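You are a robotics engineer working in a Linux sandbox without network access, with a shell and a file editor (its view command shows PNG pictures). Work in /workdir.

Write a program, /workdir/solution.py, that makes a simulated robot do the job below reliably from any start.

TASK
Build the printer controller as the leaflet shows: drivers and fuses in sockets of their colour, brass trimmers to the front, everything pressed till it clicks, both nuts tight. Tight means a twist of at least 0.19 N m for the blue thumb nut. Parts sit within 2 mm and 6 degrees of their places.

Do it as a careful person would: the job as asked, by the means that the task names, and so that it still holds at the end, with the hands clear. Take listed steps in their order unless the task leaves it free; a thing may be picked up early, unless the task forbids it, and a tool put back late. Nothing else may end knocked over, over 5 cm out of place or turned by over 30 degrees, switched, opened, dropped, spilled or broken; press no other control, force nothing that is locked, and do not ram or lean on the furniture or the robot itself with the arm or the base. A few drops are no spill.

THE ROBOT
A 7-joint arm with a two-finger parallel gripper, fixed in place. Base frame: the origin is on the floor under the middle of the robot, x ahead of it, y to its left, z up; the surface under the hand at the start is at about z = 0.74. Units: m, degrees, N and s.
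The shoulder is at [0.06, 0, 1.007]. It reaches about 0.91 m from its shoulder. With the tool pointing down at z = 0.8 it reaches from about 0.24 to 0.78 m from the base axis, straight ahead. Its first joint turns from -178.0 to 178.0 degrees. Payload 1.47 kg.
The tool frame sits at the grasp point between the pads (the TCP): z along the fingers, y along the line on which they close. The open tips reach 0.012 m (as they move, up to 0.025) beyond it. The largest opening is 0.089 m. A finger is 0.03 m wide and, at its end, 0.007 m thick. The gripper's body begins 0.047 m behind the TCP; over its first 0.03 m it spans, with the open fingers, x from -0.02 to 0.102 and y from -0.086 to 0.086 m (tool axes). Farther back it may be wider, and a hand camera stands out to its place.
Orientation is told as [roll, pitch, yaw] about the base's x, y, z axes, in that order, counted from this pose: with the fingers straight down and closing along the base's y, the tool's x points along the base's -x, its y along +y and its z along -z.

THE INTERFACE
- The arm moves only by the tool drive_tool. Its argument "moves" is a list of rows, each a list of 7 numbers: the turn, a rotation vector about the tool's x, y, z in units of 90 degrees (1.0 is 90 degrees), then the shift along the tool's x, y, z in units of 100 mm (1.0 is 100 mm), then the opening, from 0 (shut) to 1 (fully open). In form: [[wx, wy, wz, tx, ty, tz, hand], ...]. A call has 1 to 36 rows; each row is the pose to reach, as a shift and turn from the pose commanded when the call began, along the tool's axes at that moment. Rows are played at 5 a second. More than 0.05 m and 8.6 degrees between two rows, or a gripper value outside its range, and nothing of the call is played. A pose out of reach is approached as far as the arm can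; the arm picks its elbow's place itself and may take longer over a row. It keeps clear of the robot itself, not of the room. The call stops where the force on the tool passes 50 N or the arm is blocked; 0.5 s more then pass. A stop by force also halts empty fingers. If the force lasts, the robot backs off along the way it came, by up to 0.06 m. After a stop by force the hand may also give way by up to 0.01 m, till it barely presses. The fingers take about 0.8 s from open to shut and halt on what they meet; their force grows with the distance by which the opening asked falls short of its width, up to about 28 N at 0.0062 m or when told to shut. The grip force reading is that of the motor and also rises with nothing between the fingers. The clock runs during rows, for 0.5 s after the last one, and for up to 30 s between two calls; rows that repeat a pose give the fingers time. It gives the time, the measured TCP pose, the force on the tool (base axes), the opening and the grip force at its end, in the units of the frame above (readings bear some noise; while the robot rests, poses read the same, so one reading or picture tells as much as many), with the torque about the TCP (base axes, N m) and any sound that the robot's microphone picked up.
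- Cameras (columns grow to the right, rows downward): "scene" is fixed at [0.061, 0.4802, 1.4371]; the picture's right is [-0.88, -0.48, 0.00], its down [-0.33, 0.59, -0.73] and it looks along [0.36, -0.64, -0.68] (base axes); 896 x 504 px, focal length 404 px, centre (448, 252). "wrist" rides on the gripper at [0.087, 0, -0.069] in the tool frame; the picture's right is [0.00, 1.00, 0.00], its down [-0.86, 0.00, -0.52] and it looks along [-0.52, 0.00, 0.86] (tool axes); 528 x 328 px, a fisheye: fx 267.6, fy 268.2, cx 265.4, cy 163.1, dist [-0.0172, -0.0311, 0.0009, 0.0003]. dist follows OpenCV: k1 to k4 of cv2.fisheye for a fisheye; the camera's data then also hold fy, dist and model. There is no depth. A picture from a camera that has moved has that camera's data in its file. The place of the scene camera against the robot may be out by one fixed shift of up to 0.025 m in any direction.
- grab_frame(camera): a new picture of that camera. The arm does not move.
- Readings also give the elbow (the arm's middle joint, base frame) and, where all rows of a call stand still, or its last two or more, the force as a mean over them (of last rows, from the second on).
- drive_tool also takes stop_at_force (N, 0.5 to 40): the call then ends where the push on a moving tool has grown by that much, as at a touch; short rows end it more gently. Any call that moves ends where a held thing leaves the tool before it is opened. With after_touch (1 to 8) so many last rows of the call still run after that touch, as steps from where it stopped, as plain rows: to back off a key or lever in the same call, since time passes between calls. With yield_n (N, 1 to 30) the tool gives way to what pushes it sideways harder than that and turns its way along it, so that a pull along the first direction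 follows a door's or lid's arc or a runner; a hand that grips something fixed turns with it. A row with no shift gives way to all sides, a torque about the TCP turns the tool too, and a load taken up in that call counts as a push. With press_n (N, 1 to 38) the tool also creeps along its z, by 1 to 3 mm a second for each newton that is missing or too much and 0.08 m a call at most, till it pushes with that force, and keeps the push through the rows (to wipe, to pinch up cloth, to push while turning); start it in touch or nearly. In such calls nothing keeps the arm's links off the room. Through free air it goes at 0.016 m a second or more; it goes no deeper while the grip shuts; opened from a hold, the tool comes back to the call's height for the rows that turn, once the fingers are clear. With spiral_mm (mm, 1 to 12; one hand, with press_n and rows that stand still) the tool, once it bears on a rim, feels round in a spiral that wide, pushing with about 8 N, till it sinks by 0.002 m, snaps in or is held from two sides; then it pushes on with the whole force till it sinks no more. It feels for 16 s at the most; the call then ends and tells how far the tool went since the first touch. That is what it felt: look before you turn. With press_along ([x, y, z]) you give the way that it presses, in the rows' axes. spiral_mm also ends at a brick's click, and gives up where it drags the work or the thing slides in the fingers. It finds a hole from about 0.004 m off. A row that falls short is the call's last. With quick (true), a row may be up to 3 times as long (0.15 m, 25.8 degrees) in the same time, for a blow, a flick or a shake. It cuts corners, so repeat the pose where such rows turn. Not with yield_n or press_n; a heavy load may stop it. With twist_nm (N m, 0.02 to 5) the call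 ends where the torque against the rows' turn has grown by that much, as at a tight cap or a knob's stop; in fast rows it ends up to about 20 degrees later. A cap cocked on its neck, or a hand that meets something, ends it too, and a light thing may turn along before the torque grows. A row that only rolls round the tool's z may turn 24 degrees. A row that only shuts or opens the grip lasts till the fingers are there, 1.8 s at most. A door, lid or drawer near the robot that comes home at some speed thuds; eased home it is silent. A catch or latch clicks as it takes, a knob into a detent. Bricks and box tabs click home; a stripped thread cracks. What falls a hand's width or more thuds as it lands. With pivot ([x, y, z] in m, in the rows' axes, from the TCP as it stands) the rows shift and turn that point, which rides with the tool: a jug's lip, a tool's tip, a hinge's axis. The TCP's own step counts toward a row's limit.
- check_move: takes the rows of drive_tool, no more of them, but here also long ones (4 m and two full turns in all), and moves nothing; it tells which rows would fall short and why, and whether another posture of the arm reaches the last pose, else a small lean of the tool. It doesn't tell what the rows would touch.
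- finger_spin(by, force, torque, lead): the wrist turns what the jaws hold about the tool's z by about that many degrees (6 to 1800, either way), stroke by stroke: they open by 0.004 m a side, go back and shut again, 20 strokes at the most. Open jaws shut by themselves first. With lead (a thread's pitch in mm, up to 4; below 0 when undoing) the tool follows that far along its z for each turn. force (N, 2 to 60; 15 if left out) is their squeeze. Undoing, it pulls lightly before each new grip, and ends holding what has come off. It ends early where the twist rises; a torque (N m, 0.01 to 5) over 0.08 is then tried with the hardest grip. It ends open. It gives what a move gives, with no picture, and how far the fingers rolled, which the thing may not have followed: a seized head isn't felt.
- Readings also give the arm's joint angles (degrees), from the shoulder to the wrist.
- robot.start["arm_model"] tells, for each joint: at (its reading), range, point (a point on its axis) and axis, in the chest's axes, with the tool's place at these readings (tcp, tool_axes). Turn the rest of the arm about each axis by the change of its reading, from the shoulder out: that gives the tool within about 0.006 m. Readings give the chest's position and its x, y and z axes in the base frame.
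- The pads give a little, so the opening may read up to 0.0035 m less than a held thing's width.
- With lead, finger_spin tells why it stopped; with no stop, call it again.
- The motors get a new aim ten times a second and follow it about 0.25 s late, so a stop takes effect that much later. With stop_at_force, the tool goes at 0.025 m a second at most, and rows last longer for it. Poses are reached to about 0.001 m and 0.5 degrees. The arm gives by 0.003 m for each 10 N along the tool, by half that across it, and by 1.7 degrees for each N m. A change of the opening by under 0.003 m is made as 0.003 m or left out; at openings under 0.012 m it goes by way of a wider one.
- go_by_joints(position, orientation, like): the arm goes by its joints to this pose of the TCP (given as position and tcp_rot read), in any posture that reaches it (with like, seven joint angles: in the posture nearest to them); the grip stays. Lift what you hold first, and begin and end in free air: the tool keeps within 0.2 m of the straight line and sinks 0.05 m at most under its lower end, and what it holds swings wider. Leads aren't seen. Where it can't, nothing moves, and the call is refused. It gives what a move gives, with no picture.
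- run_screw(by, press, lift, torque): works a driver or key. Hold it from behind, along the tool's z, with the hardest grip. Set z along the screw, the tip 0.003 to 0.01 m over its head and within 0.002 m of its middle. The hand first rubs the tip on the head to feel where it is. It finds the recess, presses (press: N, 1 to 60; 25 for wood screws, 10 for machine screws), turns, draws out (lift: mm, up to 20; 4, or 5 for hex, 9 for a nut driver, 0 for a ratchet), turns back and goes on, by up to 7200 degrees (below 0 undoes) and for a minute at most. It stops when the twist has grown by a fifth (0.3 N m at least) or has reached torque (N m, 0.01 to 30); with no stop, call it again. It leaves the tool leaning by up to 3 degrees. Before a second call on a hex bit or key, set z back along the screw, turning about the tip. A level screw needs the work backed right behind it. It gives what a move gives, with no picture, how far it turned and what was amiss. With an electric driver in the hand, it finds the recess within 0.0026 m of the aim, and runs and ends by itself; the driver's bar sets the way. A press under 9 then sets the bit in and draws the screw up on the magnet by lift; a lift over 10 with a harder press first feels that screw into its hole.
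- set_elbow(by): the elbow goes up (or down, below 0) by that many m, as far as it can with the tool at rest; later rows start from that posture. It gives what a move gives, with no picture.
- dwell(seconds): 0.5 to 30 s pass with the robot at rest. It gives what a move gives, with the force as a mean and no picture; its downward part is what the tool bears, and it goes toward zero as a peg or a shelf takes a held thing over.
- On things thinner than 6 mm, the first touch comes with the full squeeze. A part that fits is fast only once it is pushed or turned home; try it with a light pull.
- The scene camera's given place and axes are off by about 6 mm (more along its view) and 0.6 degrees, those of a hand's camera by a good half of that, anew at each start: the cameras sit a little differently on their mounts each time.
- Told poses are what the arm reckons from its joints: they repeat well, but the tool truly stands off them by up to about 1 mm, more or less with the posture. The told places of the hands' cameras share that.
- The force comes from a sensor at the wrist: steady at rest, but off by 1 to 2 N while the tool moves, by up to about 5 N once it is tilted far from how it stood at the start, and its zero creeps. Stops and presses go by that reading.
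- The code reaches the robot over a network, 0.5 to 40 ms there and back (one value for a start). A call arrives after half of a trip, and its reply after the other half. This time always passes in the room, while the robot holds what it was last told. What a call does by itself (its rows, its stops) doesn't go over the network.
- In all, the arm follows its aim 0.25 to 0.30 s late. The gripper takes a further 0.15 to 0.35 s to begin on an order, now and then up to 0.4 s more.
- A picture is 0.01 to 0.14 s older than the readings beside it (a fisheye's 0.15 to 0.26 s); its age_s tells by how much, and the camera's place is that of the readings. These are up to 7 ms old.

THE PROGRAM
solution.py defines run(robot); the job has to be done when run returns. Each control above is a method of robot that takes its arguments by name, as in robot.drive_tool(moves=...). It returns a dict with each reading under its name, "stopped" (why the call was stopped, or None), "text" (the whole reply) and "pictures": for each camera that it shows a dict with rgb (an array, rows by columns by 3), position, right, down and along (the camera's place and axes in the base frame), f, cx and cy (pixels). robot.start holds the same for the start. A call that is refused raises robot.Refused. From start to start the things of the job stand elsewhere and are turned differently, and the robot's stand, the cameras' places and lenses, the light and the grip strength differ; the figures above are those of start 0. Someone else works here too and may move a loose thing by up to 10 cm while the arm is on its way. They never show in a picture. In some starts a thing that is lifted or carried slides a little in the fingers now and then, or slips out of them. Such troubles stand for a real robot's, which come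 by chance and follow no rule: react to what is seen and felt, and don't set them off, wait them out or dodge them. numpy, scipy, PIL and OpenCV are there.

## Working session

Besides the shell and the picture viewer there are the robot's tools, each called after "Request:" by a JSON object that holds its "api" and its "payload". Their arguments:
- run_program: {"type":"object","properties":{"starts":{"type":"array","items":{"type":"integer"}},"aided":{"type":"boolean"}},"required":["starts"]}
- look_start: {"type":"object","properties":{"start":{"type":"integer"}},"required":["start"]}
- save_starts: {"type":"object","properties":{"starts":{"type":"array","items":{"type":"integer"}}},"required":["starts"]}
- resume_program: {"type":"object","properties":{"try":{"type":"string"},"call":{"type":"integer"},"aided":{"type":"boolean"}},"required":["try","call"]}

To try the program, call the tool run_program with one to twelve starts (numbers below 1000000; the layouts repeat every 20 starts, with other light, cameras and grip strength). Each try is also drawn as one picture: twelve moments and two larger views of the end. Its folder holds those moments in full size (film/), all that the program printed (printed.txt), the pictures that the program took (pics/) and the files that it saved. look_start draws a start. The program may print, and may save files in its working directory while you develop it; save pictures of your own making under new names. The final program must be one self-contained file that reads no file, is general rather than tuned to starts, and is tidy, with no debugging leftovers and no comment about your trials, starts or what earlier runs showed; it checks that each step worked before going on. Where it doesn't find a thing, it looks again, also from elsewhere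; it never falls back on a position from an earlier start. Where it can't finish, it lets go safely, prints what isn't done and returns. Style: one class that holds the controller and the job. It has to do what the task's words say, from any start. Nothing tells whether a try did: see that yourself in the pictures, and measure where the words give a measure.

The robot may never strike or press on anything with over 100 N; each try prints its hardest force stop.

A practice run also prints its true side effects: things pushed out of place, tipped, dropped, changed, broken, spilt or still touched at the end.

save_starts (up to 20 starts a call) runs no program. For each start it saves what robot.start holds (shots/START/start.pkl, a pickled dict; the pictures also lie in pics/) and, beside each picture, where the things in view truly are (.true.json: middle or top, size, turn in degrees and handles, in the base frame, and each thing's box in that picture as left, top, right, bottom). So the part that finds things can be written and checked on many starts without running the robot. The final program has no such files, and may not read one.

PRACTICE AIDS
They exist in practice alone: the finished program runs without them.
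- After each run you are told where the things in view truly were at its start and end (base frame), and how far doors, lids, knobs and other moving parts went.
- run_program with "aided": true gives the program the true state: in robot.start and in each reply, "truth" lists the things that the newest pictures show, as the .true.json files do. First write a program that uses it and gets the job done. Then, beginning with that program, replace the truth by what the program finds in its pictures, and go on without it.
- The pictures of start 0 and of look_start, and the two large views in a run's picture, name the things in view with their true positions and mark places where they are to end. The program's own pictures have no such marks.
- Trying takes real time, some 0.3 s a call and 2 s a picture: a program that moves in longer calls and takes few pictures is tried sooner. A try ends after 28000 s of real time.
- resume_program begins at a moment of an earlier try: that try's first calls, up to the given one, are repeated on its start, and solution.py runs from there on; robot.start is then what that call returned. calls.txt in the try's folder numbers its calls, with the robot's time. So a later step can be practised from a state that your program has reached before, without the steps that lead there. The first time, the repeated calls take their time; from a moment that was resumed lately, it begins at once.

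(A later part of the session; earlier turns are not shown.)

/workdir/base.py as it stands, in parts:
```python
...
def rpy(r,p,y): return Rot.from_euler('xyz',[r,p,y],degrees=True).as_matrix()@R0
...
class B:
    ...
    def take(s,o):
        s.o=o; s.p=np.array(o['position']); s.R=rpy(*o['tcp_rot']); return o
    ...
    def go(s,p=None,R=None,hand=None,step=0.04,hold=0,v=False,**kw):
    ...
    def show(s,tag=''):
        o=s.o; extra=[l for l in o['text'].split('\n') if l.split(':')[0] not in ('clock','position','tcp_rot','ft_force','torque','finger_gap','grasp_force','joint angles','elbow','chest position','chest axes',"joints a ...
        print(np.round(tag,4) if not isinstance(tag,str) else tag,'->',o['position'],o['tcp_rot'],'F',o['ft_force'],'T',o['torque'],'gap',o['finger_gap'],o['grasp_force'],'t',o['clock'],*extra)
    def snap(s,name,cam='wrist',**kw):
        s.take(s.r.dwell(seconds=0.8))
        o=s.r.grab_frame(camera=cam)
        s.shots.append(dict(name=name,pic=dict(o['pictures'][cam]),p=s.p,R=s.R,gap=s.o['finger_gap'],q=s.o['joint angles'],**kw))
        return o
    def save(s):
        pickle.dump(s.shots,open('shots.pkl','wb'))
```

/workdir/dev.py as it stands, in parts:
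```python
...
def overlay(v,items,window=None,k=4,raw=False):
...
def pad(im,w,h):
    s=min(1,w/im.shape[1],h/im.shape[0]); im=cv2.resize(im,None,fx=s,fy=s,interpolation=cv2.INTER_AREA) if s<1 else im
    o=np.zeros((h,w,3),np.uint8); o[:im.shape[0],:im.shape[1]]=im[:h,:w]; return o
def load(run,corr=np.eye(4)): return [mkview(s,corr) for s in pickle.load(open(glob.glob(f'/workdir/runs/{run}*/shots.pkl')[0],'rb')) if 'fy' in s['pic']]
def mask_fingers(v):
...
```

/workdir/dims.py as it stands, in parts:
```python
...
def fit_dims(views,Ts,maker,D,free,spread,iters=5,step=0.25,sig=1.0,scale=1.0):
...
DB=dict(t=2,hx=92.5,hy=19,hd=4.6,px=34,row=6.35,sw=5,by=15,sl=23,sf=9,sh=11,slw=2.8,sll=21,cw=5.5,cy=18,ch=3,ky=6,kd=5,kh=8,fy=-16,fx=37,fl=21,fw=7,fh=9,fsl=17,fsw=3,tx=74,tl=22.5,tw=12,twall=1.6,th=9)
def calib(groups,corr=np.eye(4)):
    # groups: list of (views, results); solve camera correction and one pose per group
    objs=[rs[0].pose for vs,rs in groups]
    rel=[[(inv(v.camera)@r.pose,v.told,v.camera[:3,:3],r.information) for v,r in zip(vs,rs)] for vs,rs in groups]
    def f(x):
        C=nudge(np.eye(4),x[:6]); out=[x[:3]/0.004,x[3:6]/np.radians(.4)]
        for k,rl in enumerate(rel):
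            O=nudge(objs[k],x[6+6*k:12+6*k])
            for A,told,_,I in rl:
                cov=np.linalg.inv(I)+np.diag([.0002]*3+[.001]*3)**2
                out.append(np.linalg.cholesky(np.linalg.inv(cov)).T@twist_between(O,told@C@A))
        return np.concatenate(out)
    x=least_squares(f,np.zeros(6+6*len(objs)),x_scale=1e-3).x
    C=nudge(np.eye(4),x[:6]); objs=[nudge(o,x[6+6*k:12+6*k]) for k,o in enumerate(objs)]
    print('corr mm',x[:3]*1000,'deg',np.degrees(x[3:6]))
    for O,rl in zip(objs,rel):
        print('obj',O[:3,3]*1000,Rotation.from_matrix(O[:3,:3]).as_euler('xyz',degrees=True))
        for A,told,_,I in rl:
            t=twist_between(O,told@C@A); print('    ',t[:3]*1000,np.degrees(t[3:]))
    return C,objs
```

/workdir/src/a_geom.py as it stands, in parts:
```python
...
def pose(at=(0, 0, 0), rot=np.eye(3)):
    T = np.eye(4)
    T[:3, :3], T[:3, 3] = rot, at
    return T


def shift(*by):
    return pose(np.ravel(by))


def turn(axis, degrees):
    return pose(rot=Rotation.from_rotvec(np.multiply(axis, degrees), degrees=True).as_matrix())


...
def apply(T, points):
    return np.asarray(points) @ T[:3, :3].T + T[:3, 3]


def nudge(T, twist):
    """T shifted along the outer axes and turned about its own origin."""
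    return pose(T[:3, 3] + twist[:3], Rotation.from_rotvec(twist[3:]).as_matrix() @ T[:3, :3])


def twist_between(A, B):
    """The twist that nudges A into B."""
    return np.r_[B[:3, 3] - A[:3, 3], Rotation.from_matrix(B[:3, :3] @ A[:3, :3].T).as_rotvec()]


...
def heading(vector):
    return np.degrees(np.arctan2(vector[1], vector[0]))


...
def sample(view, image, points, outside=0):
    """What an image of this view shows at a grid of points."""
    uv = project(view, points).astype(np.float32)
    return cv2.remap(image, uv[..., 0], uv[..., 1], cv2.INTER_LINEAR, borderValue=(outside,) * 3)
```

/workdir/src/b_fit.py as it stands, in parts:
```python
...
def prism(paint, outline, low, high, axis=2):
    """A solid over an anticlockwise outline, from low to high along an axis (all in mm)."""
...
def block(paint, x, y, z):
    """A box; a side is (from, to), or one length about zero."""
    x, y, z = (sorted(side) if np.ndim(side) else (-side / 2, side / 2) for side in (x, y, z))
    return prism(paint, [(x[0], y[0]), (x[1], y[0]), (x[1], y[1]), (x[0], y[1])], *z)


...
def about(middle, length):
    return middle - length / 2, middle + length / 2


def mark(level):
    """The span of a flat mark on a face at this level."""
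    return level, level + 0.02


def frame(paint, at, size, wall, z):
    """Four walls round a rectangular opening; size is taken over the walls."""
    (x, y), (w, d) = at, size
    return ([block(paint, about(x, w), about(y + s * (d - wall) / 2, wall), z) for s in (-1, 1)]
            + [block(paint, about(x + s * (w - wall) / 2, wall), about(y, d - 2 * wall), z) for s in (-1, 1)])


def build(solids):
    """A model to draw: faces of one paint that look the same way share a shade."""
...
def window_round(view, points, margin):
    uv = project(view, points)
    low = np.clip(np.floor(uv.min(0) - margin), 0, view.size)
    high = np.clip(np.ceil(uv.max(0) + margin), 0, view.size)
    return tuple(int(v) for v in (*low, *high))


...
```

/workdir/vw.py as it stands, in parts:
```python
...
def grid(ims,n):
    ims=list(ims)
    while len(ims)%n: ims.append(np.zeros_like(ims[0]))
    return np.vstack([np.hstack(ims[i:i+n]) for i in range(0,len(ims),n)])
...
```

```bash
cd /workdir; cat >> dims.py <<'E'
def base(d):
    s=[block('floor',2*d.wi,d.W,(0,d.ft))]
    for k in (-1,1):
        s+=[block('wall',(k*d.wi,k*d.wo),d.W,(0,d.H)),block('tab',(k*d.wo,k*d.te),d.tw,(0,d.tt)),rod('screw',(k*d.sx,0),d.sd,(d.tt,d.sh)),
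            rod('stud',(k*d.ux,0),d.ud,(d.H,d.uh)),rod('pin',(k*d.px,d.py),d.pd,(d.bh,d.ph))]
    s+=[rod('boss',(x*d.px,y*d.py),d.bd,(d.ft,d.bh)) for x in (-1,0,1) for y in (-1,1)]
    return s
DBASE=dict(wi=102,wo=114,W=58,ft=3,H=46,te=135,tw=24,tt=3,sx=125,sd=9,sh=5,ux=108,ud=6,uh=58,px=92,py=19,pd=3.5,bh=8,ph=13,bd=9)
def cover(d):
    s=[block('plate',d.L,d.W,(0,d.t)),rod('vent',(0,0),d.vd,mark(d.t))]+frame('rim',(0,0),(d.ro,d.ro),d.rw,(d.t,d.rh))
    for k in (-1,1):
        s+=[rod('hole',(k*d.hx,0),d.hd,mark(d.t))]+[block('slit',about(k*(d.s0+i*d.sp),d.sw),d.sl,mark(d.t)) for i in range(6)]
    return s
DCOV=dict(L=230,W=58,t=4,vd=34,ro=47,rw=3,rh=8,hx=108,hd=7,s0=38,sp=8,sw=2.4,sl=36)
E
cat > t2.py <<'E'
from dims import *
D,C,O=pickle.load(open('cal1.pkl','rb'))
vs=[mask_fingers(v) for v in load('006',C)]
for v in vs: v.softness=0.85
sp=np.array([.004,.004,.001,.3,.3,2.])
bs=[v for v in vs if v.name=='base']; cs=[v for v in vs if v.name=='cover']
m=build(base(Record(**DBASE))); T=shift(.425,-.03,.74)@turn(Z,-90)
T=fit(bs[4],m,T,sp,(5,3,2,1)).pose; print(T[:3,3],heading(T[:3,0]))
D1,Ts,m=fit_dims(bs,[T]*9,base,DBASE,list(DBASE),np.array([.0005,.0005,.0003,.1,.1,.3]),iters=4,step=0.5,sig=3,scale=2.5)
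D1,Ts,m=fit_dims(bs,Ts,base,D1,list(DBASE),np.array([.0005,.0005,.0003,.1,.1,.3]),iters=3,sig=2)
ims=[pad(overlay(bs[i],[(m,Ts[i])],k=4),1500,520) for i in (4,)]
ims+=[np.hstack([pad(overlay(bs[i],[(m,Ts[i])],k=4,window=window_round(bs[i],apply(Ts[i],np.array(list(itertools.product((x-.03,x+.03),(-.03,.03),(0,.06))))),0)),750,600) for i,x in ((1,-.11),(8,.11))])]
rb=[fit(v,m,T,sp*[1,1,4,5,5,1],(1,)) for v,T in zip(bs,Ts)]
m=build(cover(Record(**DCOV))); T=shift(.545,.011,.752)@turn(Z,-92)
D2,Ts,m=fit_dims(cs,[T]*6,cover,DCOV,list(DCOV),np.array([.0005,.0005,.0003,.1,.1,.3]),iters=3,step=0.5,sig=3,scale=2)
D2,Ts,m=fit_dims(cs,Ts,cover,D2,list(DCOV),np.array([.0005,.0005,.0003,.1,.1,.3]),iters=3,sig=2)
ims+=[pad(overlay(cs[1],[(m,Ts[1])],k=3),1500,400)]
rc=[fit(v,m,T,sp*[1,1,4,5,5,1],(1,)) for v,T in zip(cs,Ts)]
calib([(bs,rb),(cs,rc)])
pickle.dump((D1,D2),open('cal2.pkl','wb'))
cv2.imwrite('v/a.png',np.vstack(ims))
E
time python3 t2.py
```

```text
[ 0.42 -0.02  0.74] -89.7776616947223
wi=103.45(0.07) wo=116.01(0.07) W=58.45(0.05) ft=4.99(0.10) H=44.39(0.09) te=137.8(0.24) tw=24.86(0.29) tt=3.2(0.43) sx=127.8(0.11) sd=7.61(0.15) sh=5.98(0.40) ux=109.62(0.08) ud=4.51(0.08) uh=59.76(0.12) px=93.21(0.08) py=18.28(0.04) pd=5.8(0.27) bh=8.87(0.14) ph=15.3(0.38) bd=9.4(0.07) score [0.67 0.52 0.69 0.71 0.67 0.62 0.66 0.56 0.56]
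wi=104.0(0.03) wo=116.44(0.04) W=58.05(0.02) ft=4.42(0.07) H=43.85(0.06) te=138.67(0.12) tw=24.2(0.11) tt=3.89(0.22) sx=128.75(0.06) sd=8.22(0.08) sh=6.21(0.24) ux=110.18(0.05) ud=4.61(0.04) uh=59.35(0.09) px=93.4(0.04) py=18.28(0.02) pd=5.99(0.14) bh=9.74(0.08) ph=15.94(0.21) bd=9.54(0.04) score [0.74 0.7  0.7  0.73 0.79 0.63 0.72 0.68 0.63]
L=229.32(0.12) W=58.09(0.05) t=4.41(0.08) vd=32.51(0.07) ro=46.67(0.14) rw=2.07(0.10) rh=7.42(0.12) hx=107.95(0.08) hd=7.01(0.10) s0=37.99(0.03) sp=8.29(0.02) sw=1.53(0.08) sl=36.08(0.10) score [0.8  0.66 0.33 0.87 0.44 0.34]
L=230.54(0.06) W=58.6(0.02) t=4.01(0.12) vd=31.76(0.06) ro=47.12(0.05) rw=2.28(0.04) rh=6.75(0.13) hx=108.55(0.05) hd=7.18(0.06) s0=38.66(0.02) sp=8.12(0.01) sw=1.81(0.02) sl=36.29(0.04) score [0.83 0.68 0.91 0.9  0.74 0.92]
corr mm [ 0.36 -0.63 -8.32] deg [-0.53  0.02  0.11]
obj [423.71 -24.55 746.42] [ -0.04  -0.09 -90.  ]
     [-0.11 -1.31  0.21] [ 0.16  0.21 -0.03]
     [-0.19 -1.66 -0.71] [-0.33 -0.33  0.16]
     [-0.22 -1.91  0.35] [-0.06 -0.24 -0.24]
     [ 0.24 -0.56  1.05] [-0.37  0.11  0.02]
     [-0.06 -0.34 -0.59] [0.06 0.15 0.06]
     [0.05 0.72 1.59] [ 0.64 -0.02 -0.04]
     [0.   2.07 0.44] [-0.19  0.04  0.07]
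     [-0.26  1.69 -0.82] [ 0.2  -0.15 -0.09]
     [0.11 1.36 0.61] [ 0.    0.14 -0.06]
obj [545.23  11.18 758.19] [ -0.06   0.   -91.68]
     [ 0.03 -0.51  0.14] [ 0.27 -0.09 -0.02]
     [-0.09 -0.71 -0.05] [ 0.55  0.26 -0.28]
     [-0.06 -0.96  0.26] [0.43 0.14 0.01]
     [ 0.05  0.38 -0.01] [-0.3  -0.08 -0.01]
     [0.1  0.67 0.2 ] [-0.52  0.29  0.25]
     [0.04 1.09 0.41] [-0.47 -0.43  0.04]
real	2m12.845s
user	2m6.465s
sys	0m5.565s
```

View /workdir/v/a.png

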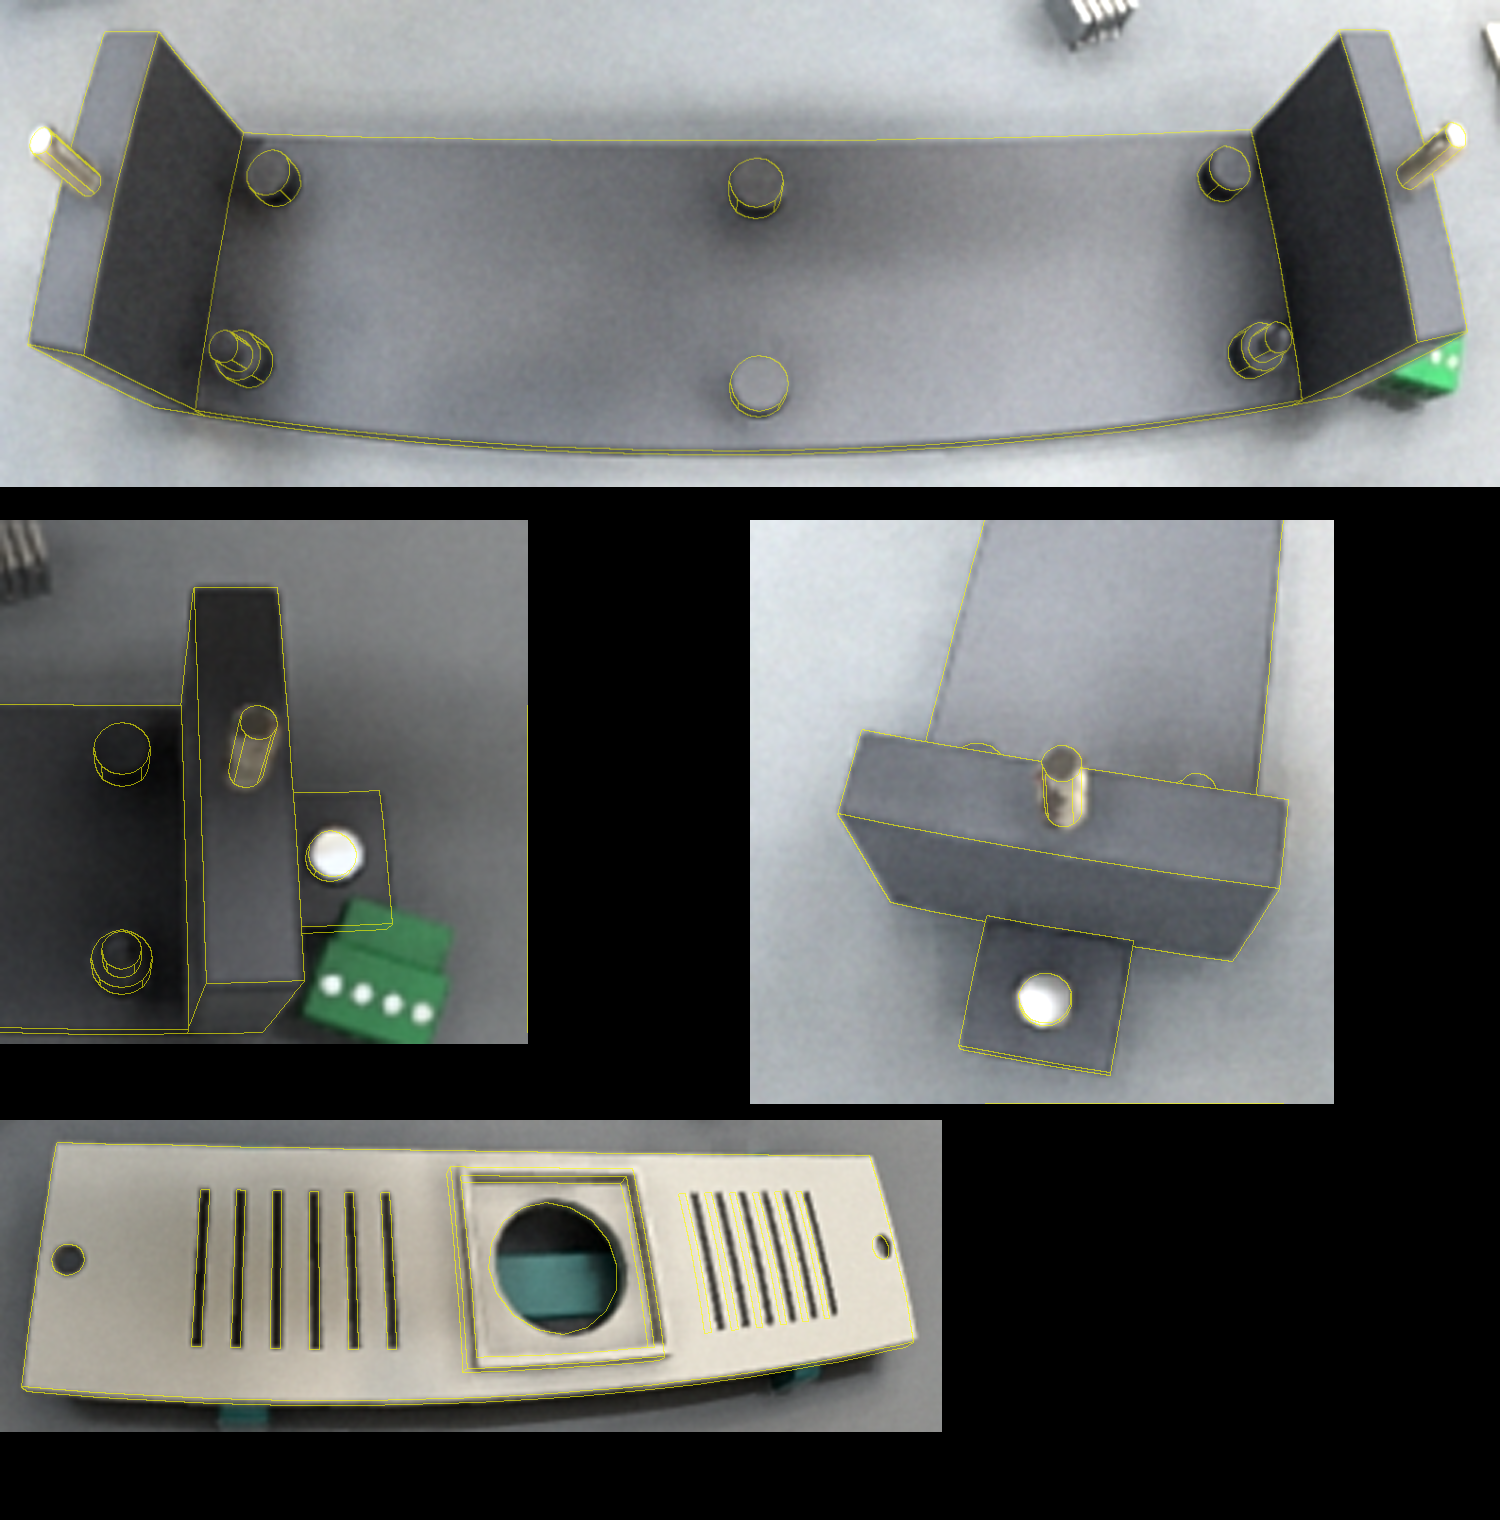

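```bash
cd /workdir; python3 - <<'E'
s=open('dims.py').read()
a=s.index('def calib'); b=s.index('def base(')
s=s[:a]+'''def calib(groups,zs=None,scale=False,v=True):
    objs=[rs[0].pose for vs,rs in groups]; n=len(objs)
    rel=[[(inv(v.camera)@r.pose,v.told,r.information) for v,r in zip(vs,rs)] for vs,rs in groups]
    def sc(A,s): return pose(A[:3,3]*(1+s),A[:3,:3])
    def f(x):
        C=nudge(np.eye(4),x[:6]); out=[x[:3]/0.004,x[3:6]/np.radians(.4),x[-n:]/(0.05 if scale else 1e-5)]
        for k,rl in enumerate(rel):
            O=nudge(objs[k],x[6+6*k:12+6*k])
            if zs: out.append([(O[2,3]-zs[k])/0.0004])
            for A,told,I in rl:
                cov=np.linalg.inv(I)+np.diag([.0002]*3+[.001]*3)**2
                out.append(np.linalg.cholesky(np.linalg.inv(cov)).T@twist_between(O,told@C@sc(A,x[-n+k])))
        return np.concatenate(out)
    x=least_squares(f,np.zeros(6+7*n),x_scale=1e-3,loss='soft_l1').x
    C=nudge(np.eye(4),x[:6]); objs=[nudge(o,x[6+6*k:12+6*k]) for k,o in enumerate(objs)]
    print('corr mm',x[:3]*1000,'deg',np.degrees(x[3:6]),'scale %',x[-n:]*100)
    for k,(O,rl) in enumerate(zip(objs,rel)):
        print('obj',O[:3,3]*1000,Rotation.from_matrix(O[:3,:3]).as_euler('xyz',degrees=True))
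        for A,told,I in rl:
            t=twist_between(O,told@C@sc(A,x[-n+k]))
            if v: print('    ',t[:3]*1000,np.degrees(t[3:]))
    return C,objs,1+x[-n:]
'''+s[b:]
open('dims.py','w').write(s)
E
cat > t3.py <<'E'
from dims import *
D,C,O=pickle.load(open('cal1.pkl','rb')); D1,D2=pickle.load(open('cal2.pkl','rb'))
vs=[mask_fingers(v) for v in load('006',C)]; bo=[mask_fingers(v) for v in load('005',C)[:8]]
for v in vs+bo: v.softness=0.85
bs=[v for v in vs if v.name=='base']; cs=[v for v in vs if v.name=='cover']
sp=np.array([.004,.004,.004,2,2,2.])
Ts=[shift(.2794,.102,.752)@turn(Z,-88.1),shift(.4237,-.0245,.74)@turn(Z,-90),shift(.545,.011,.752)@turn(Z,-91.7)]
Ds=[D,D1,D2]; mk=[board,base,cover]; V=[bo,bs,cs]
for it in range(2):
    G=[(vv,[fit(v,build(f(Record(**d))),T,sp,(3,2,1,1)) for v in vv]) for vv,f,d,T in zip(V,mk,Ds,Ts)]
    C,Ts,S=calib(G,[.752,.74,.752],True,v=it==1)
    for v in vs+bo: v.camera=v.told@C
    if it==1: break
    for k in range(3):
        d={a:b*S[k] for a,b in Ds[k].items()}
        if k==0: d['t']=1.6
        Ds[k],_,_=fit_dims(V[k],[Ts[k]]*len(V[k]),mk[k],d,[a for a in d if (k,a)!=(0,'t')],np.array([.0005,.0005,.0003,.1,.1,.3]),iters=3,sig=2)
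pickle.dump((Ds,C,Ts),open('cal3.pkl','wb'))
E
time python3 t3.py
```

```text
corr mm [ 0.32 -4.1  -0.66] deg [-0.48  0.01  0.11] scale % [-0.21 -1.53 -0.01]
obj [279.33 102.   751.86] [  0.22   0.03 -88.22]
obj [423.71 -24.63 740.7 ] [ -0.05  -0.07 -90.01]
obj [545.2   11.05 751.56] [  0.27  -0.2  -91.7 ]
hx=91.42(0.15) hy=17.92(0.15) hd=4.32(0.26) px=34.17(0.01) row=6.39(0.01) sw=5.11(0.03) by=14.5(0.03) sl=22.85(0.03) sf=7.27(0.07) sh=9.87(0.04) slw=2.44(0.03) sll=20.53(0.05) cw=5.57(0.12) cy=19.04(0.09) ch=2.88(0.22) ky=8.09(0.03) kd=5.18(0.03) kh=5.98(0.06) fy=-17.83(0.03) fx=37.55(0.04) fl=21.25(0.08) fw=7.13(0.05) fh=6.76(0.07) fsl=18.82(0.16) fsw=2.78(0.08) tx=74.45(0.04) tl=22.47(0.07) tw=11.43(0.06) twall=1.22(0.05) th=9.43(0.07) score [0.7  0.75 0.72 0.72 0.67 0.69 0.74 0.7 ]
wi=102.64(0.03) wo=114.87(0.04) W=57.12(0.02) ft=4.16(0.06) H=42.96(0.06) te=136.62(0.12) tw=23.77(0.13) tt=3.88(0.21) sx=127.37(0.06) sd=8.7(0.08) sh=5.81(0.16) ux=108.81(0.05) ud=4.55(0.04) uh=58.2(0.09) px=92.19(0.04) py=18.01(0.02) pd=5.55(0.12) bh=9.58(0.08) ph=15.97(0.19) bd=9.49(0.04) score [0.75 0.83 0.71 0.72 0.83 0.62 0.71 0.73 0.64]
L=230.09(0.05) W=58.34(0.02) t=3.8(0.14) vd=31.56(0.05) ro=47.24(0.05) rw=2.37(0.04) rh=6.22(0.14) hx=108.39(0.04) hd=7.15(0.05) s0=38.91(0.02) sp=8.07(0.01) sw=1.81(0.02) sl=36.18(0.04) score [0.83 0.65 0.92 0.89 0.7  0.93]
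corr mm [ 0.49 -4.37 -0.24] deg [-0.5  -0.04  0.08] scale % [-0.44 -0.15  0.17]
obj [279.33 101.98 752.13] [ -0.33   0.01 -88.22]
     [ 0.05  0.06 -0.02] [0.09 0.02 0.06]
     [ 0.06  0.08 -0.01] [ 0.01 -0.13  0.04]
     [ 0.26 -0.06 -0.06] [-0.08 -0.34 -0.1 ]
     [-0.08  0.01 -0.43] [-0.1   0.24  0.01]
     [-0.   -0.03 -0.08] [-0.07  0.16  0.06]
     [-0.05 -0.11  0.21] [-0.    0.44 -0.01]
     [-0.02  0.12  0.13] [ 0.01 -0.09 -0.04]
     [-0.19 -0.12 -0.06] [ 0.32 -0.61 -0.01]
obj [423.72 -24.65 740.53] [ -0.    -0.05 -90.  ]
     [-0.15  0.22  0.15] [ 0.27  0.31 -0.05]
     [-0.16 -0.07 -0.8 ] [-0.17 -0.34  0.13]
     [-0.1  -0.42  0.5 ] [ 0.05 -0.26 -0.23]
     [ 0.34 -0.59  1.27] [-0.57  0.04  0.02]
     [-0.06 -0.2  -0.71] [ 0.07 -0.02  0.04]
     [0.01 0.72 1.71] [ 0.78  0.06 -0.04]
     [-0.06  0.63  0.75] [-0.24  0.1   0.09]
     [-0.28  0.24 -0.73] [ 0.11 -0.15 -0.04]
     [ 0.19 -0.24  0.7 ] [-0.17  0.14 -0.04]
obj [545.21  11.09 751.65] [  0.37  -0.07 -91.71]
     [ 0.06  0.47 -0.36] [ 1.32  0.08 -0.06]
     [-0.06 -0.45  0.44] [ 1.54 -0.44 -0.51]
     [-0.08 -1.41 -1.53] [0.41 0.63 0.02]
     [-0.07 -0.45 -0.51] [-1.23  0.67 -0.04]
     [0.2  0.65 0.71] [-1.4  -0.46  0.59]
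     [-0.04  1.71 -1.34] [-0.26 -0.06  0.06]
real	2m27.562s
user	2m22.372s
sys	0m5.021s
```

```bash
cd /workdir; cat > t4.py <<'E'
from dims import *
Ds,C,Ts=pickle.load(open('cal3.pkl','rb'))
vs=[mask_fingers(v) for v in load('006',C)]
cs=[v for v in vs if v.name=='cover']
U,V=np.meshgrid(np.arange(-120,120,0.16),np.arange(33,-33,-0.16))
P=apply(Ts[2],np.dstack([U,V,U*0+4])*MM)
ims=[]
for v in cs:
    im=(np.clip(sample(v,v.rgb,P)[...,::-1]*1.2,0,1)*255).astype(np.uint8).copy()
    for x in (-115,-108.5,-79,-39,0,39,79,108.5,115): cv2.line(im,(int((x+120)/.16),0),(int((x+120)/.16),420),(0,0,255),1)
    for y in (-29,0,29): cv2.line(im,(0,int((33-y)/.16)),(1500,int((33-y)/.16)),(0,0,255),1)
    ims.append(im)
cv2.imwrite('v/a.png',np.vstack([ims[i] for i in (1,4,3)]))
E
python3 t4.py
```

```text
(no output)
```

View /workdir/v/a.png

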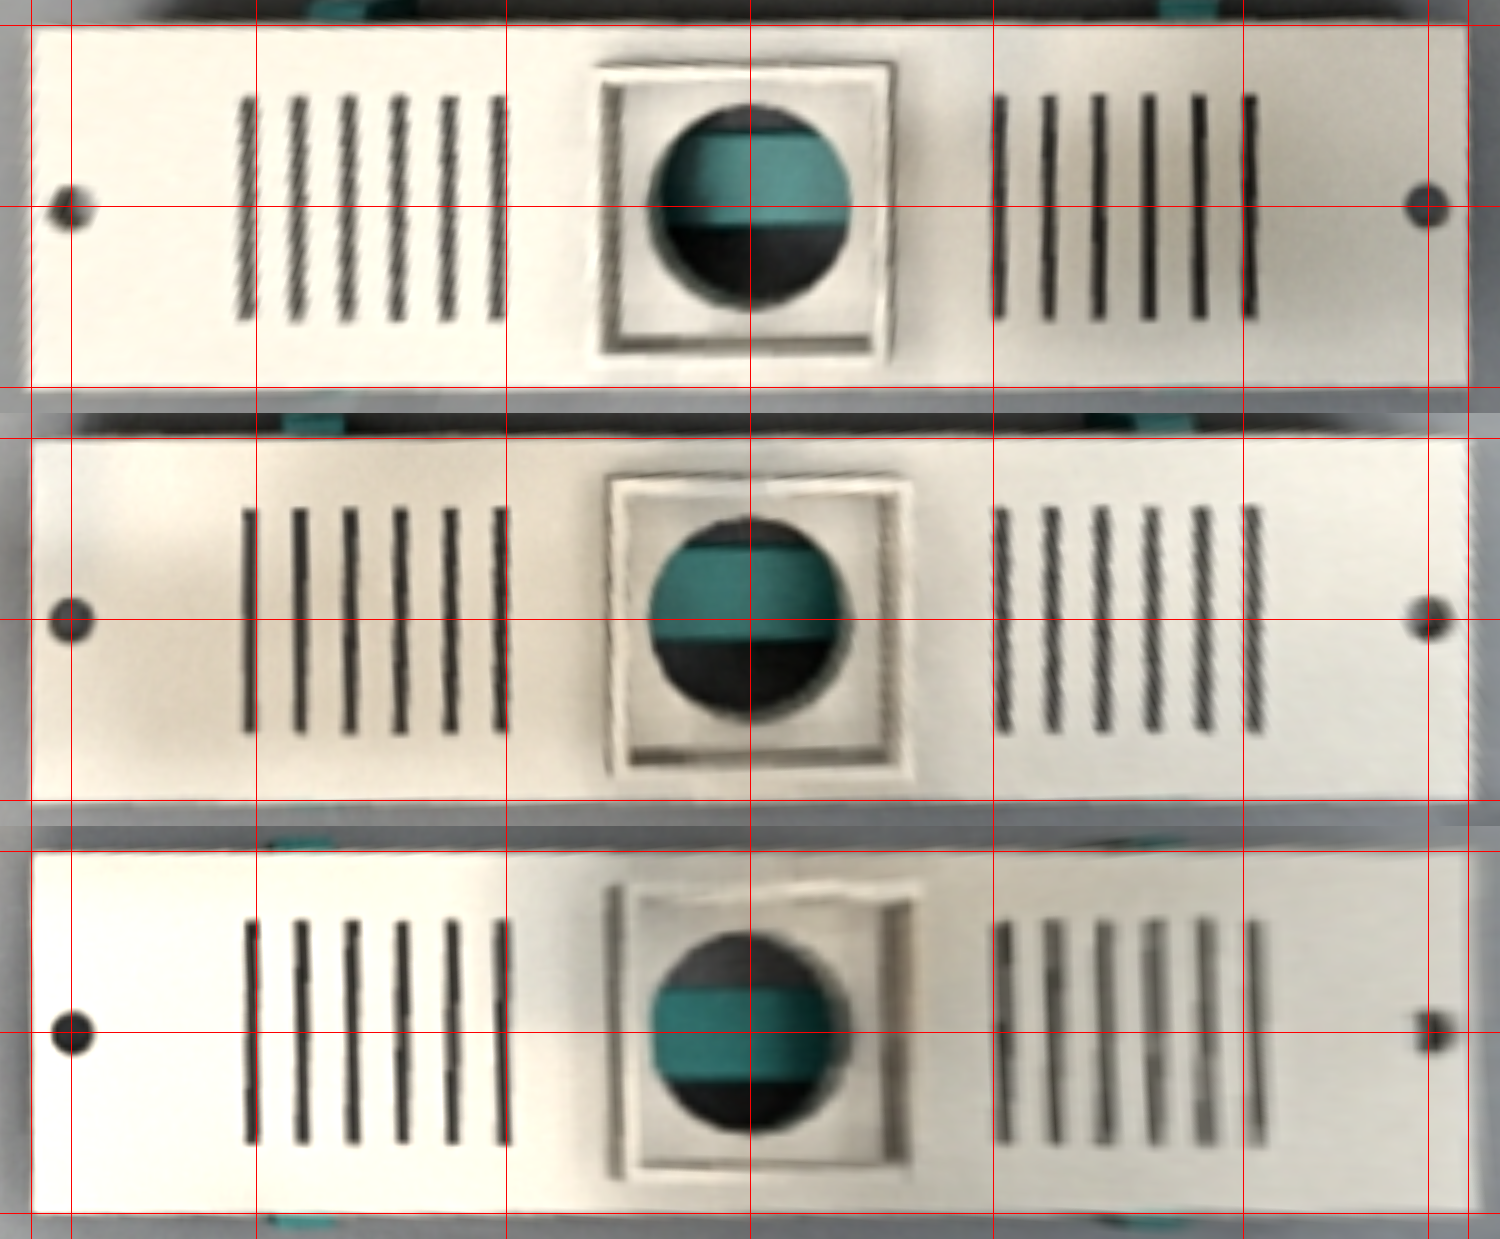

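```bash
cd /workdir; cat >> dims.py <<'E'
def pins(d):
    s=[]
    for k in (-1,1):
        s+=[block('header',about(k*6.35,2.5),d.l,(d.pz,d.hz))]
        for i in range(8):
            y=(i-3.5)*2.54
            s+=[block('pin',about(k*6.35,d.pw),about(y,d.pw),(0,d.pz)),block('solder',about(k*6.35,d.so),about(y,d.so),mark(d.bz))]
    return s
def driver(d):
    return pins(d)+[block('pcb',d.w,d.l,(d.hz,d.bz)),block('chip',d.cw,about(d.cy,d.cw),(d.bz,d.cz)),rod('brass',(0,d.ty),d.td,(d.bz,d.tz))]
DDRV=dict(w=15.2,l=20.3,pz=6,hz=8.5,bz=10.1,pw=0.8,so=1.0,cw=8.5,cy=2.5,cz=11.1,ty=-7,td=4.6,tz=12)
def radio(d):
    return pins(d)+[block('pcb',d.w,d.l,(d.hz,d.bz)),block('shield',d.cw,about(d.cy,d.cl),(d.bz,d.cz))]
DRAD=dict(w=15.2,l=20.3,pz=6,hz=8.5,bz=10.1,pw=0.8,so=1.0,cw=10.5,cl=14,cy=0,cz=13)
def sink(d):
    p=(d.w-d.t)/4
    return [block('foot',d.w,d.l,(0,d.b))]+[block('fin',about(i*p,d.t),d.l,(d.b,d.h)) for i in range(-2,3)]
DSNK=dict(w=13,l=13,t=1.2,b=2,h=12)
def tb(d):
    return [block('green',d.w,d.t,(d.ph,d.h)),block('green',d.pw,d.pt,(0,d.ph))]+[rod('screw',(d.sz,(i-1.5)*d.sp),d.sd,(-d.t/2-.02,-d.t/2),1) for i in range(4)]+[block('mouth',about((i-1.5)*d.sp,d.mw),d.mt,mark(d.h)) for i in range(4)]
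DTB=dict(w=21,t=11,ph=9,h=21,pw=18.5,pt=8,sz=15,sp=5,sd=3,mw=3,mt=4)
def fan(d):
    c=d.c; a=d.w/2
    o=[(a-c,-a),(a,-a+c),(a,a-c),(a-c,a),(c-a,a),(-a,a-c),(-a,c-a),(c-a,-a)]
    return [prism('black',o,0,d.h),rod('label',(0,0),d.ld,(d.h+.03,d.h+.05)),rod('well',(0,0),d.wd,mark(d.h))]+[rod('hole',(x*d.hp,y*d.hp),d.hd,mark(d.h)) for x in (-1,1) for y in (-1,1)]
DFAN=dict(w=40,c=2,h=10,ld=16,wd=37,hp=16,hd=4.3)
def nut(d):
    return [rod('blue',(0,0),d.d,(0,d.h)),rod('brass',(0,0),d.bd,mark(d.h)),rod('hole',(0,0),d.hd,mark(d.h+.03))]
DNUT=dict(d=23,h=12,bd=9,hd=6)
def fuse(d):
    return [block('body',d.w,d.t,(d.b,d.h))]+[block('blade',about(k*4.6,5.2),0.8,(0,d.b)) for k in (-1,1)]
DFUS=dict(w=19,t=5,b=6.5,h=19)
E
cat > t5.py <<'E'
from dims import *
Ds,C,Ts=pickle.load(open('cal3.pkl','rb'))
vs=[mask_fingers(v) for v in load('004',C)]
for v in vs: v.softness=0.85
sp=np.array([.004,.004,.0003,.1,.1,8.]); ims=[]; out={}
def do(names,maker,D,Ts,fixed=(),sp=sp):
    V=[v for v in vs if v.name in names]; Ts=[Ts[names.index(v.name)] for v in V]
    m=build(maker(Record(**D))); Ts=[fit(v,m,T,sp,(3,2,1)).pose for v,T in zip(V,Ts)]
    D,Ts,m=fit_dims(V,Ts,maker,D,[k for k in D if k not in fixed],sp,iters=6,step=0.2,sig=1.5)
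    print('  ',[(np.round(T[:3,3]*1000,1).tolist(),round(heading(T[:3,0]),1)) for T in Ts])
    ims.extend(pad(overlay(v,[(m,T)],k=5),310,310) for v,T in list(zip(V,Ts))[-2:]); out[maker.__name__]=D
P=lambda x,y,a,z=.74:shift(x,y,z)@turn(Z,a)
do(['red','white'],driver,DDRV,[P(.311,-.287,-70),P(.336,-.143,-100)])
do(['radio'],radio,DRAD,[P(.221,-.07,-110)])
do(['hs'],sink,DSNK,[P(.365,.045,-71)])
do(['tb2'],tb,DTB,[P(.324,-.033,180,.7455)@turn(X,-90)@shift(0,0,-.0105)])
do(['fan'],fan,DFAN,[P(.331,-.194,7)])
do(['nut'],nut,DNUT,[P(.526,-.188,7)],sp=sp*[1,1,1,1,1,.001])
do(['fuse'],lambda d:fuse(d)[:1],DFUS,[P(.425,.18,-90,.7452)])
cv2.imwrite('v/a.png',grid(ims,5)); pickle.dump(out,open('cal5.pkl','wb'))
E
time python3 t5.py
```

```text
w=15.01(0.06) l=20.13(0.07) pz=5.89(0.18) hz=8.62(0.11) bz=10.19(0.10) pw=0.96(0.17) so=0.65(0.10) cw=8.76(0.06) cy=2.0(0.04) cz=10.99(0.13) ty=-7.77(0.07) td=4.28(0.09) tz=11.67(0.17) score [0.86 0.85 0.94 0.95 0.92]
   [([311.7, -286.6, 739.0], np.float64(-69.6)), ([311.7, -286.6, 739.4], np.float64(-69.6)), ([337.3, -143.1, 739.1], np.float64(-100.1)), ([337.7, -142.6, 739.9], np.float64(-100.5)), ([336.9, -143.6, 739.1], np.float64(-100.2))]
w=14.77(0.19) l=20.05(0.13) pz=5.82(0.23) hz=8.93(0.45) bz=10.22(0.19) pw=1.59(0.20) so=0.99(0.18) cw=9.76(0.09) cl=13.71(0.08) cy=-0.05(0.05) cz=12.72(0.19) score [0.94 0.88]
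   [([221.5, -68.9, 739.4], np.float64(-110.3)), ([221.4, -69.7, 739.7], np.float64(-110.2))]
w=12.8(0.12) l=12.84(0.12) t=1.12(0.11) b=2.44(0.77) h=11.56(0.23) score [0.92 0.88 0.93]
   [([365.6, 45.5, 739.8], np.float64(-70.8)), ([365.0, 45.7, 739.6], np.float64(-71.2)), ([365.4, 45.2, 739.4], np.float64(-71.6))]
w=19.58(0.37) t=9.72(0.42) ph=10.45(0.85) h=20.01(0.25) pw=20.09(0.35) pt=9.83(0.41) sz=14.47(0.35) sp=4.96(0.26) sd=2.6(0.53) mw=2.96(1.48) mt=4.0(1.48) score [0.47 0.13 0.07]
   [([322.7, -26.5, 745.4], np.float64(-178.8)), ([322.3, -24.5, 745.7], np.float64(-176.4)), ([323.4, -20.5, 745.8], np.float64(-179.7))]
w=39.96(0.10) c=2.16(0.10) h=9.9(0.12) ld=16.38(0.07) wd=35.75(0.19) hp=15.57(0.08) hd=4.45(0.15) score [0.39 0.39 0.79]
   [([330.6, -194.7, 739.3], np.float64(8.2)), ([330.6, -194.5, 739.5], np.float64(7.9)), ([335.1, -194.4, 739.4], np.float64(8.1))]
d=23.92(0.14) h=11.05(0.21) bd=9.39(0.11) hd=6.28(0.10) score [0.64 0.67 0.68]
   [([525.3, -188.3, 741.5], np.float64(7.0)), ([525.5, -188.5, 741.2], np.float64(7.0)), ([526.1, -187.9, 741.2], np.float64(7.0))]
w=18.41(0.27) t=5.1(0.13) b=7.45(0.63) h=19.12(0.67) score [0.6  0.71 0.35]
   [([425.8, 180.2, 744.7], np.float64(-90.2)), ([425.1, 181.1, 744.5], np.float64(-89.3)), ([426.0, 180.8, 745.2], np.float64(-90.6))]
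real	0m27.669s
user	0m23.356s
sys	0m4.270s
```

View /workdir/v/a.png

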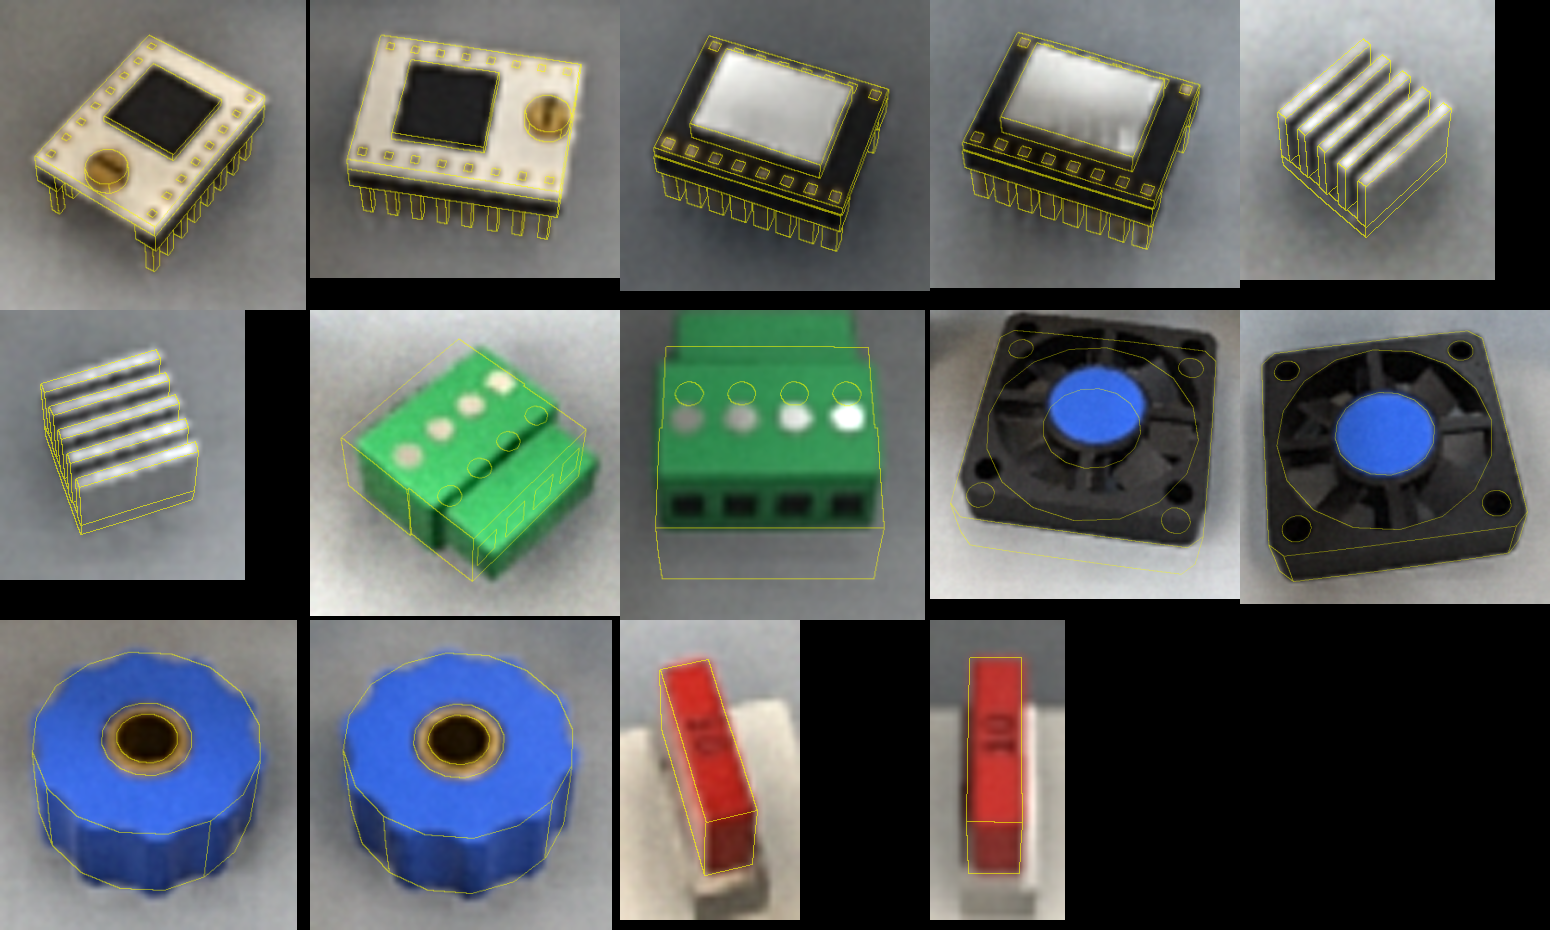

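```bash
cd /workdir
python3 - <<'E'
s=open('t5.py').read()
a=s.index("do(['red'"); 
s=s[:a]+'''do(['tb2'],tb,DTB,[P(.3245,-.031,0,.7455)@turn(X,-90)@shift(0,0,-.0105)])
do(['fan'],fan,DFAN,[P(.335,-.194,8)])
fs=[v for v in load('006',C) if v.name=='fingers']
im=grid(ims,5)
row=[]
for v,w in ((fs[0],(95,195,215,325)),(fs[3],(205,190,325,320)),(fs[6],(205,190,325,320))):
    v.rgb=v.rgb**0.5
    tip=0.012+0.013*np.sqrt(max(0,1-(v.gap/0.0888)**2)); g=v.gap*500
    m=build([block('p',30,(k*g,k*(g+7)),(-10,tip*1000)) for k in (-1,1)])
    row.append(pad(overlay(v,[(m,v.tool)],window=w,k=4),516,520))
row=np.hstack(row)
cv2.imwrite('v/a.png',np.vstack([pad(im,1550,310),pad(row,1550,520)]))
'''
open('t6.py','w').write(s)
E
python3 t6.py
```

```text
w=20.74(0.31) t=10.64(0.40) ph=8.02(0.28) h=20.53(0.19) pw=18.49(0.28) pt=8.07(0.36) sz=14.73(0.16) sp=5.0(0.12) sd=3.22(0.17) mw=3.04(1.44) mt=3.95(1.48) score [0.68 0.14 0.05]
   [([323.7, -47.0, 744.8], np.float64(0.5)), ([323.6, -44.6, 745.7], np.float64(1.9)), ([324.0, -41.2, 745.2], np.float64(0.7))]
w=40.0(0.06) c=2.11(0.07) h=9.95(0.07) ld=16.44(0.05) wd=35.9(0.12) hp=15.56(0.05) hd=4.43(0.09) score [0.79 0.8  0.8 ]
   [([335.3, -194.0, 739.1], np.float64(8.1)), ([335.6, -193.8, 739.4], np.float64(8.1)), ([335.1, -194.4, 739.3], np.float64(8.2))]
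```

View /workdir/v/a.png

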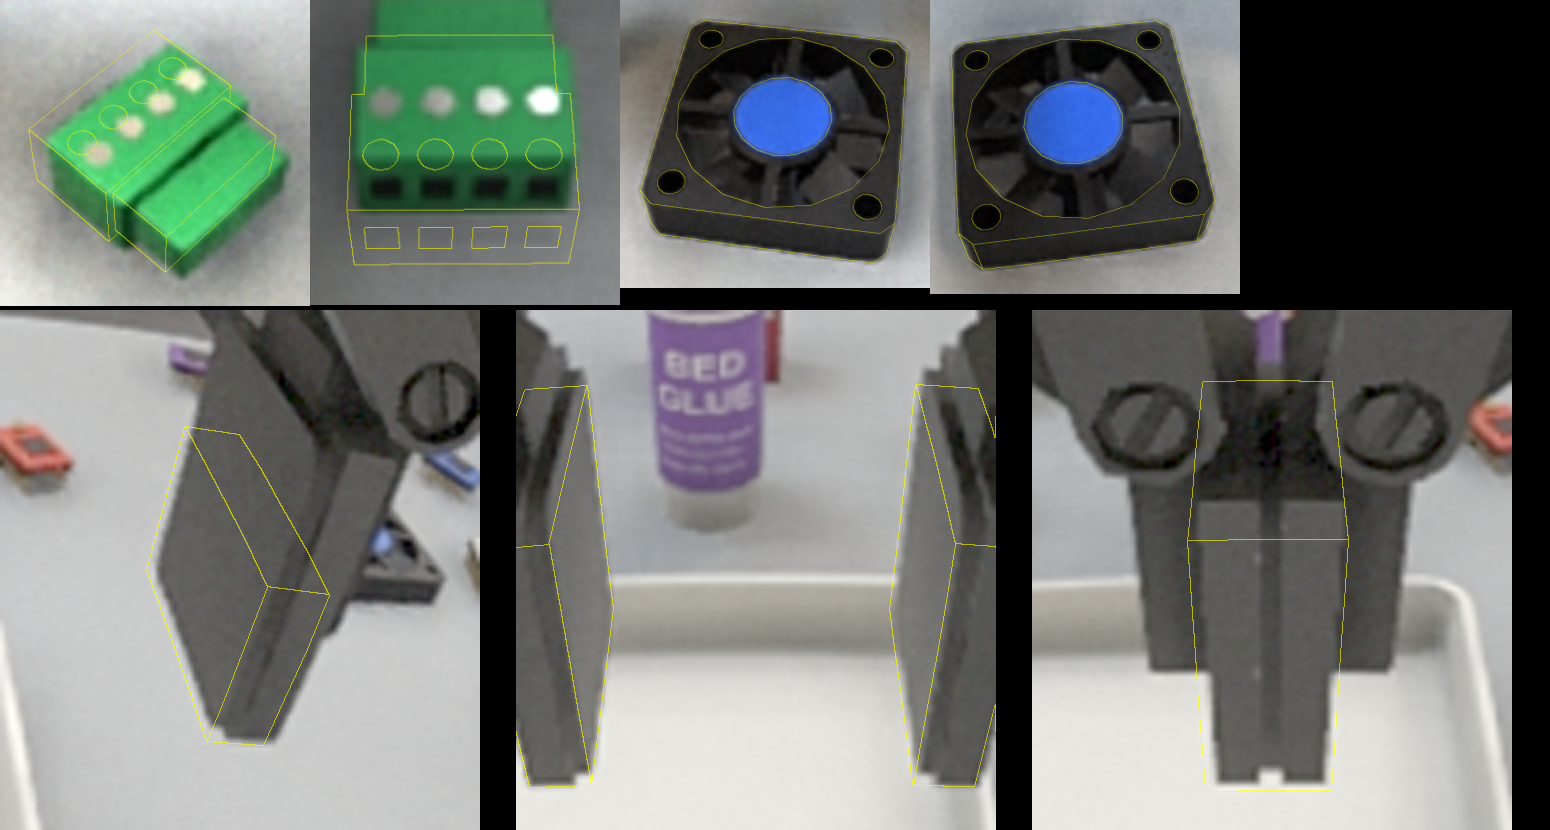

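```bash
cd /workdir; sed -i 's/P(.3245,-.031,0,.7455)/P(.324,-.0485,0,.7455)/' t6.py; sed -i "/^do(\['fan/d" t6.py; python3 t6.py; cat base.py > solution.py; cat >> solution.py <<'E'
def tip(g): return 0.012+0.013*np.sqrt(max(0,1-(g/0.0888)**2))
def run(robot):
    b=B(robot)
    b.go([0.36,-0.09,0.85],rpy(0,0,-90))
    for h in (0,0.15,0.25,0.45,0.65,0.75,1.0):
        b.go([0.365,-0.075,0.772],rpy(0,0,-180),h,hold=4)
        b.go([0.365,-0.075,0.745],step=0.001*1.0,stop_at_force=2) if False else b.go([0.365,-0.075,0.74+tip(h*.0888)+.004])
        b.go(b.cp-[0,0,0.008],step=0.0005,stop_at_force=2)
        b.take(robot.dwell(seconds=0.5)); b.show('rest')
        b.go(b.cp+[0,0,0.01])
    # board
    b.go([0.365,-0.075,0.85]); R=rpy(0,0,-88.2)
    b.go([0.2793,0.102,0.85],R,0.8); z=0.748+tip(0.058)
    b.go([0.2793,0.102,z],hold=2); b.go(hand=0.55,hold=6,v=True); b.snap('grip')
    b.go([0.2793,0.102,0.85],v=True); b.snap('held')
    b.go([0.4237,-0.02465,0.85],rpy(0,0,-90)); b.go([0.4237,-0.02465,z+0.012],hold=2,v=True); b.snap('over')
    b.go([0.4237,-0.02465,z-0.006],step=0.001,stop_at_force=3)
    b.take(robot.dwell(seconds=0.5)); b.show('rest'); b.snap('touch')
    b.go(hold=8,press_n=12); b.snap('pressed')
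    b.go(hold=8,press_n=25); b.snap('pressed')
    b.go(b.cp+[0,0,0.005],hand=0.8,hold=4,v=True) if False else b.go(hand=0.8,hold=4,v=True)
    b.go([0.4237,-0.02465,0.85]); b.snap('board')
    b.save()
E
```

```text
w=21.68(0.51) t=10.54(0.72) ph=9.51(0.44) h=21.42(0.32) pw=19.77(0.90) pt=7.83(1.18) sz=15.23(0.49) sp=5.2(0.08) sd=2.69(0.67) mw=2.67(0.12) mt=3.59(0.27) score [0.31 0.31 0.68]
   [([324.3, -61.4, 745.4], np.float64(0.1)), ([324.8, -60.4, 745.3], np.float64(0.7)), ([323.9, -57.2, 746.0], np.float64(1.3))]
```

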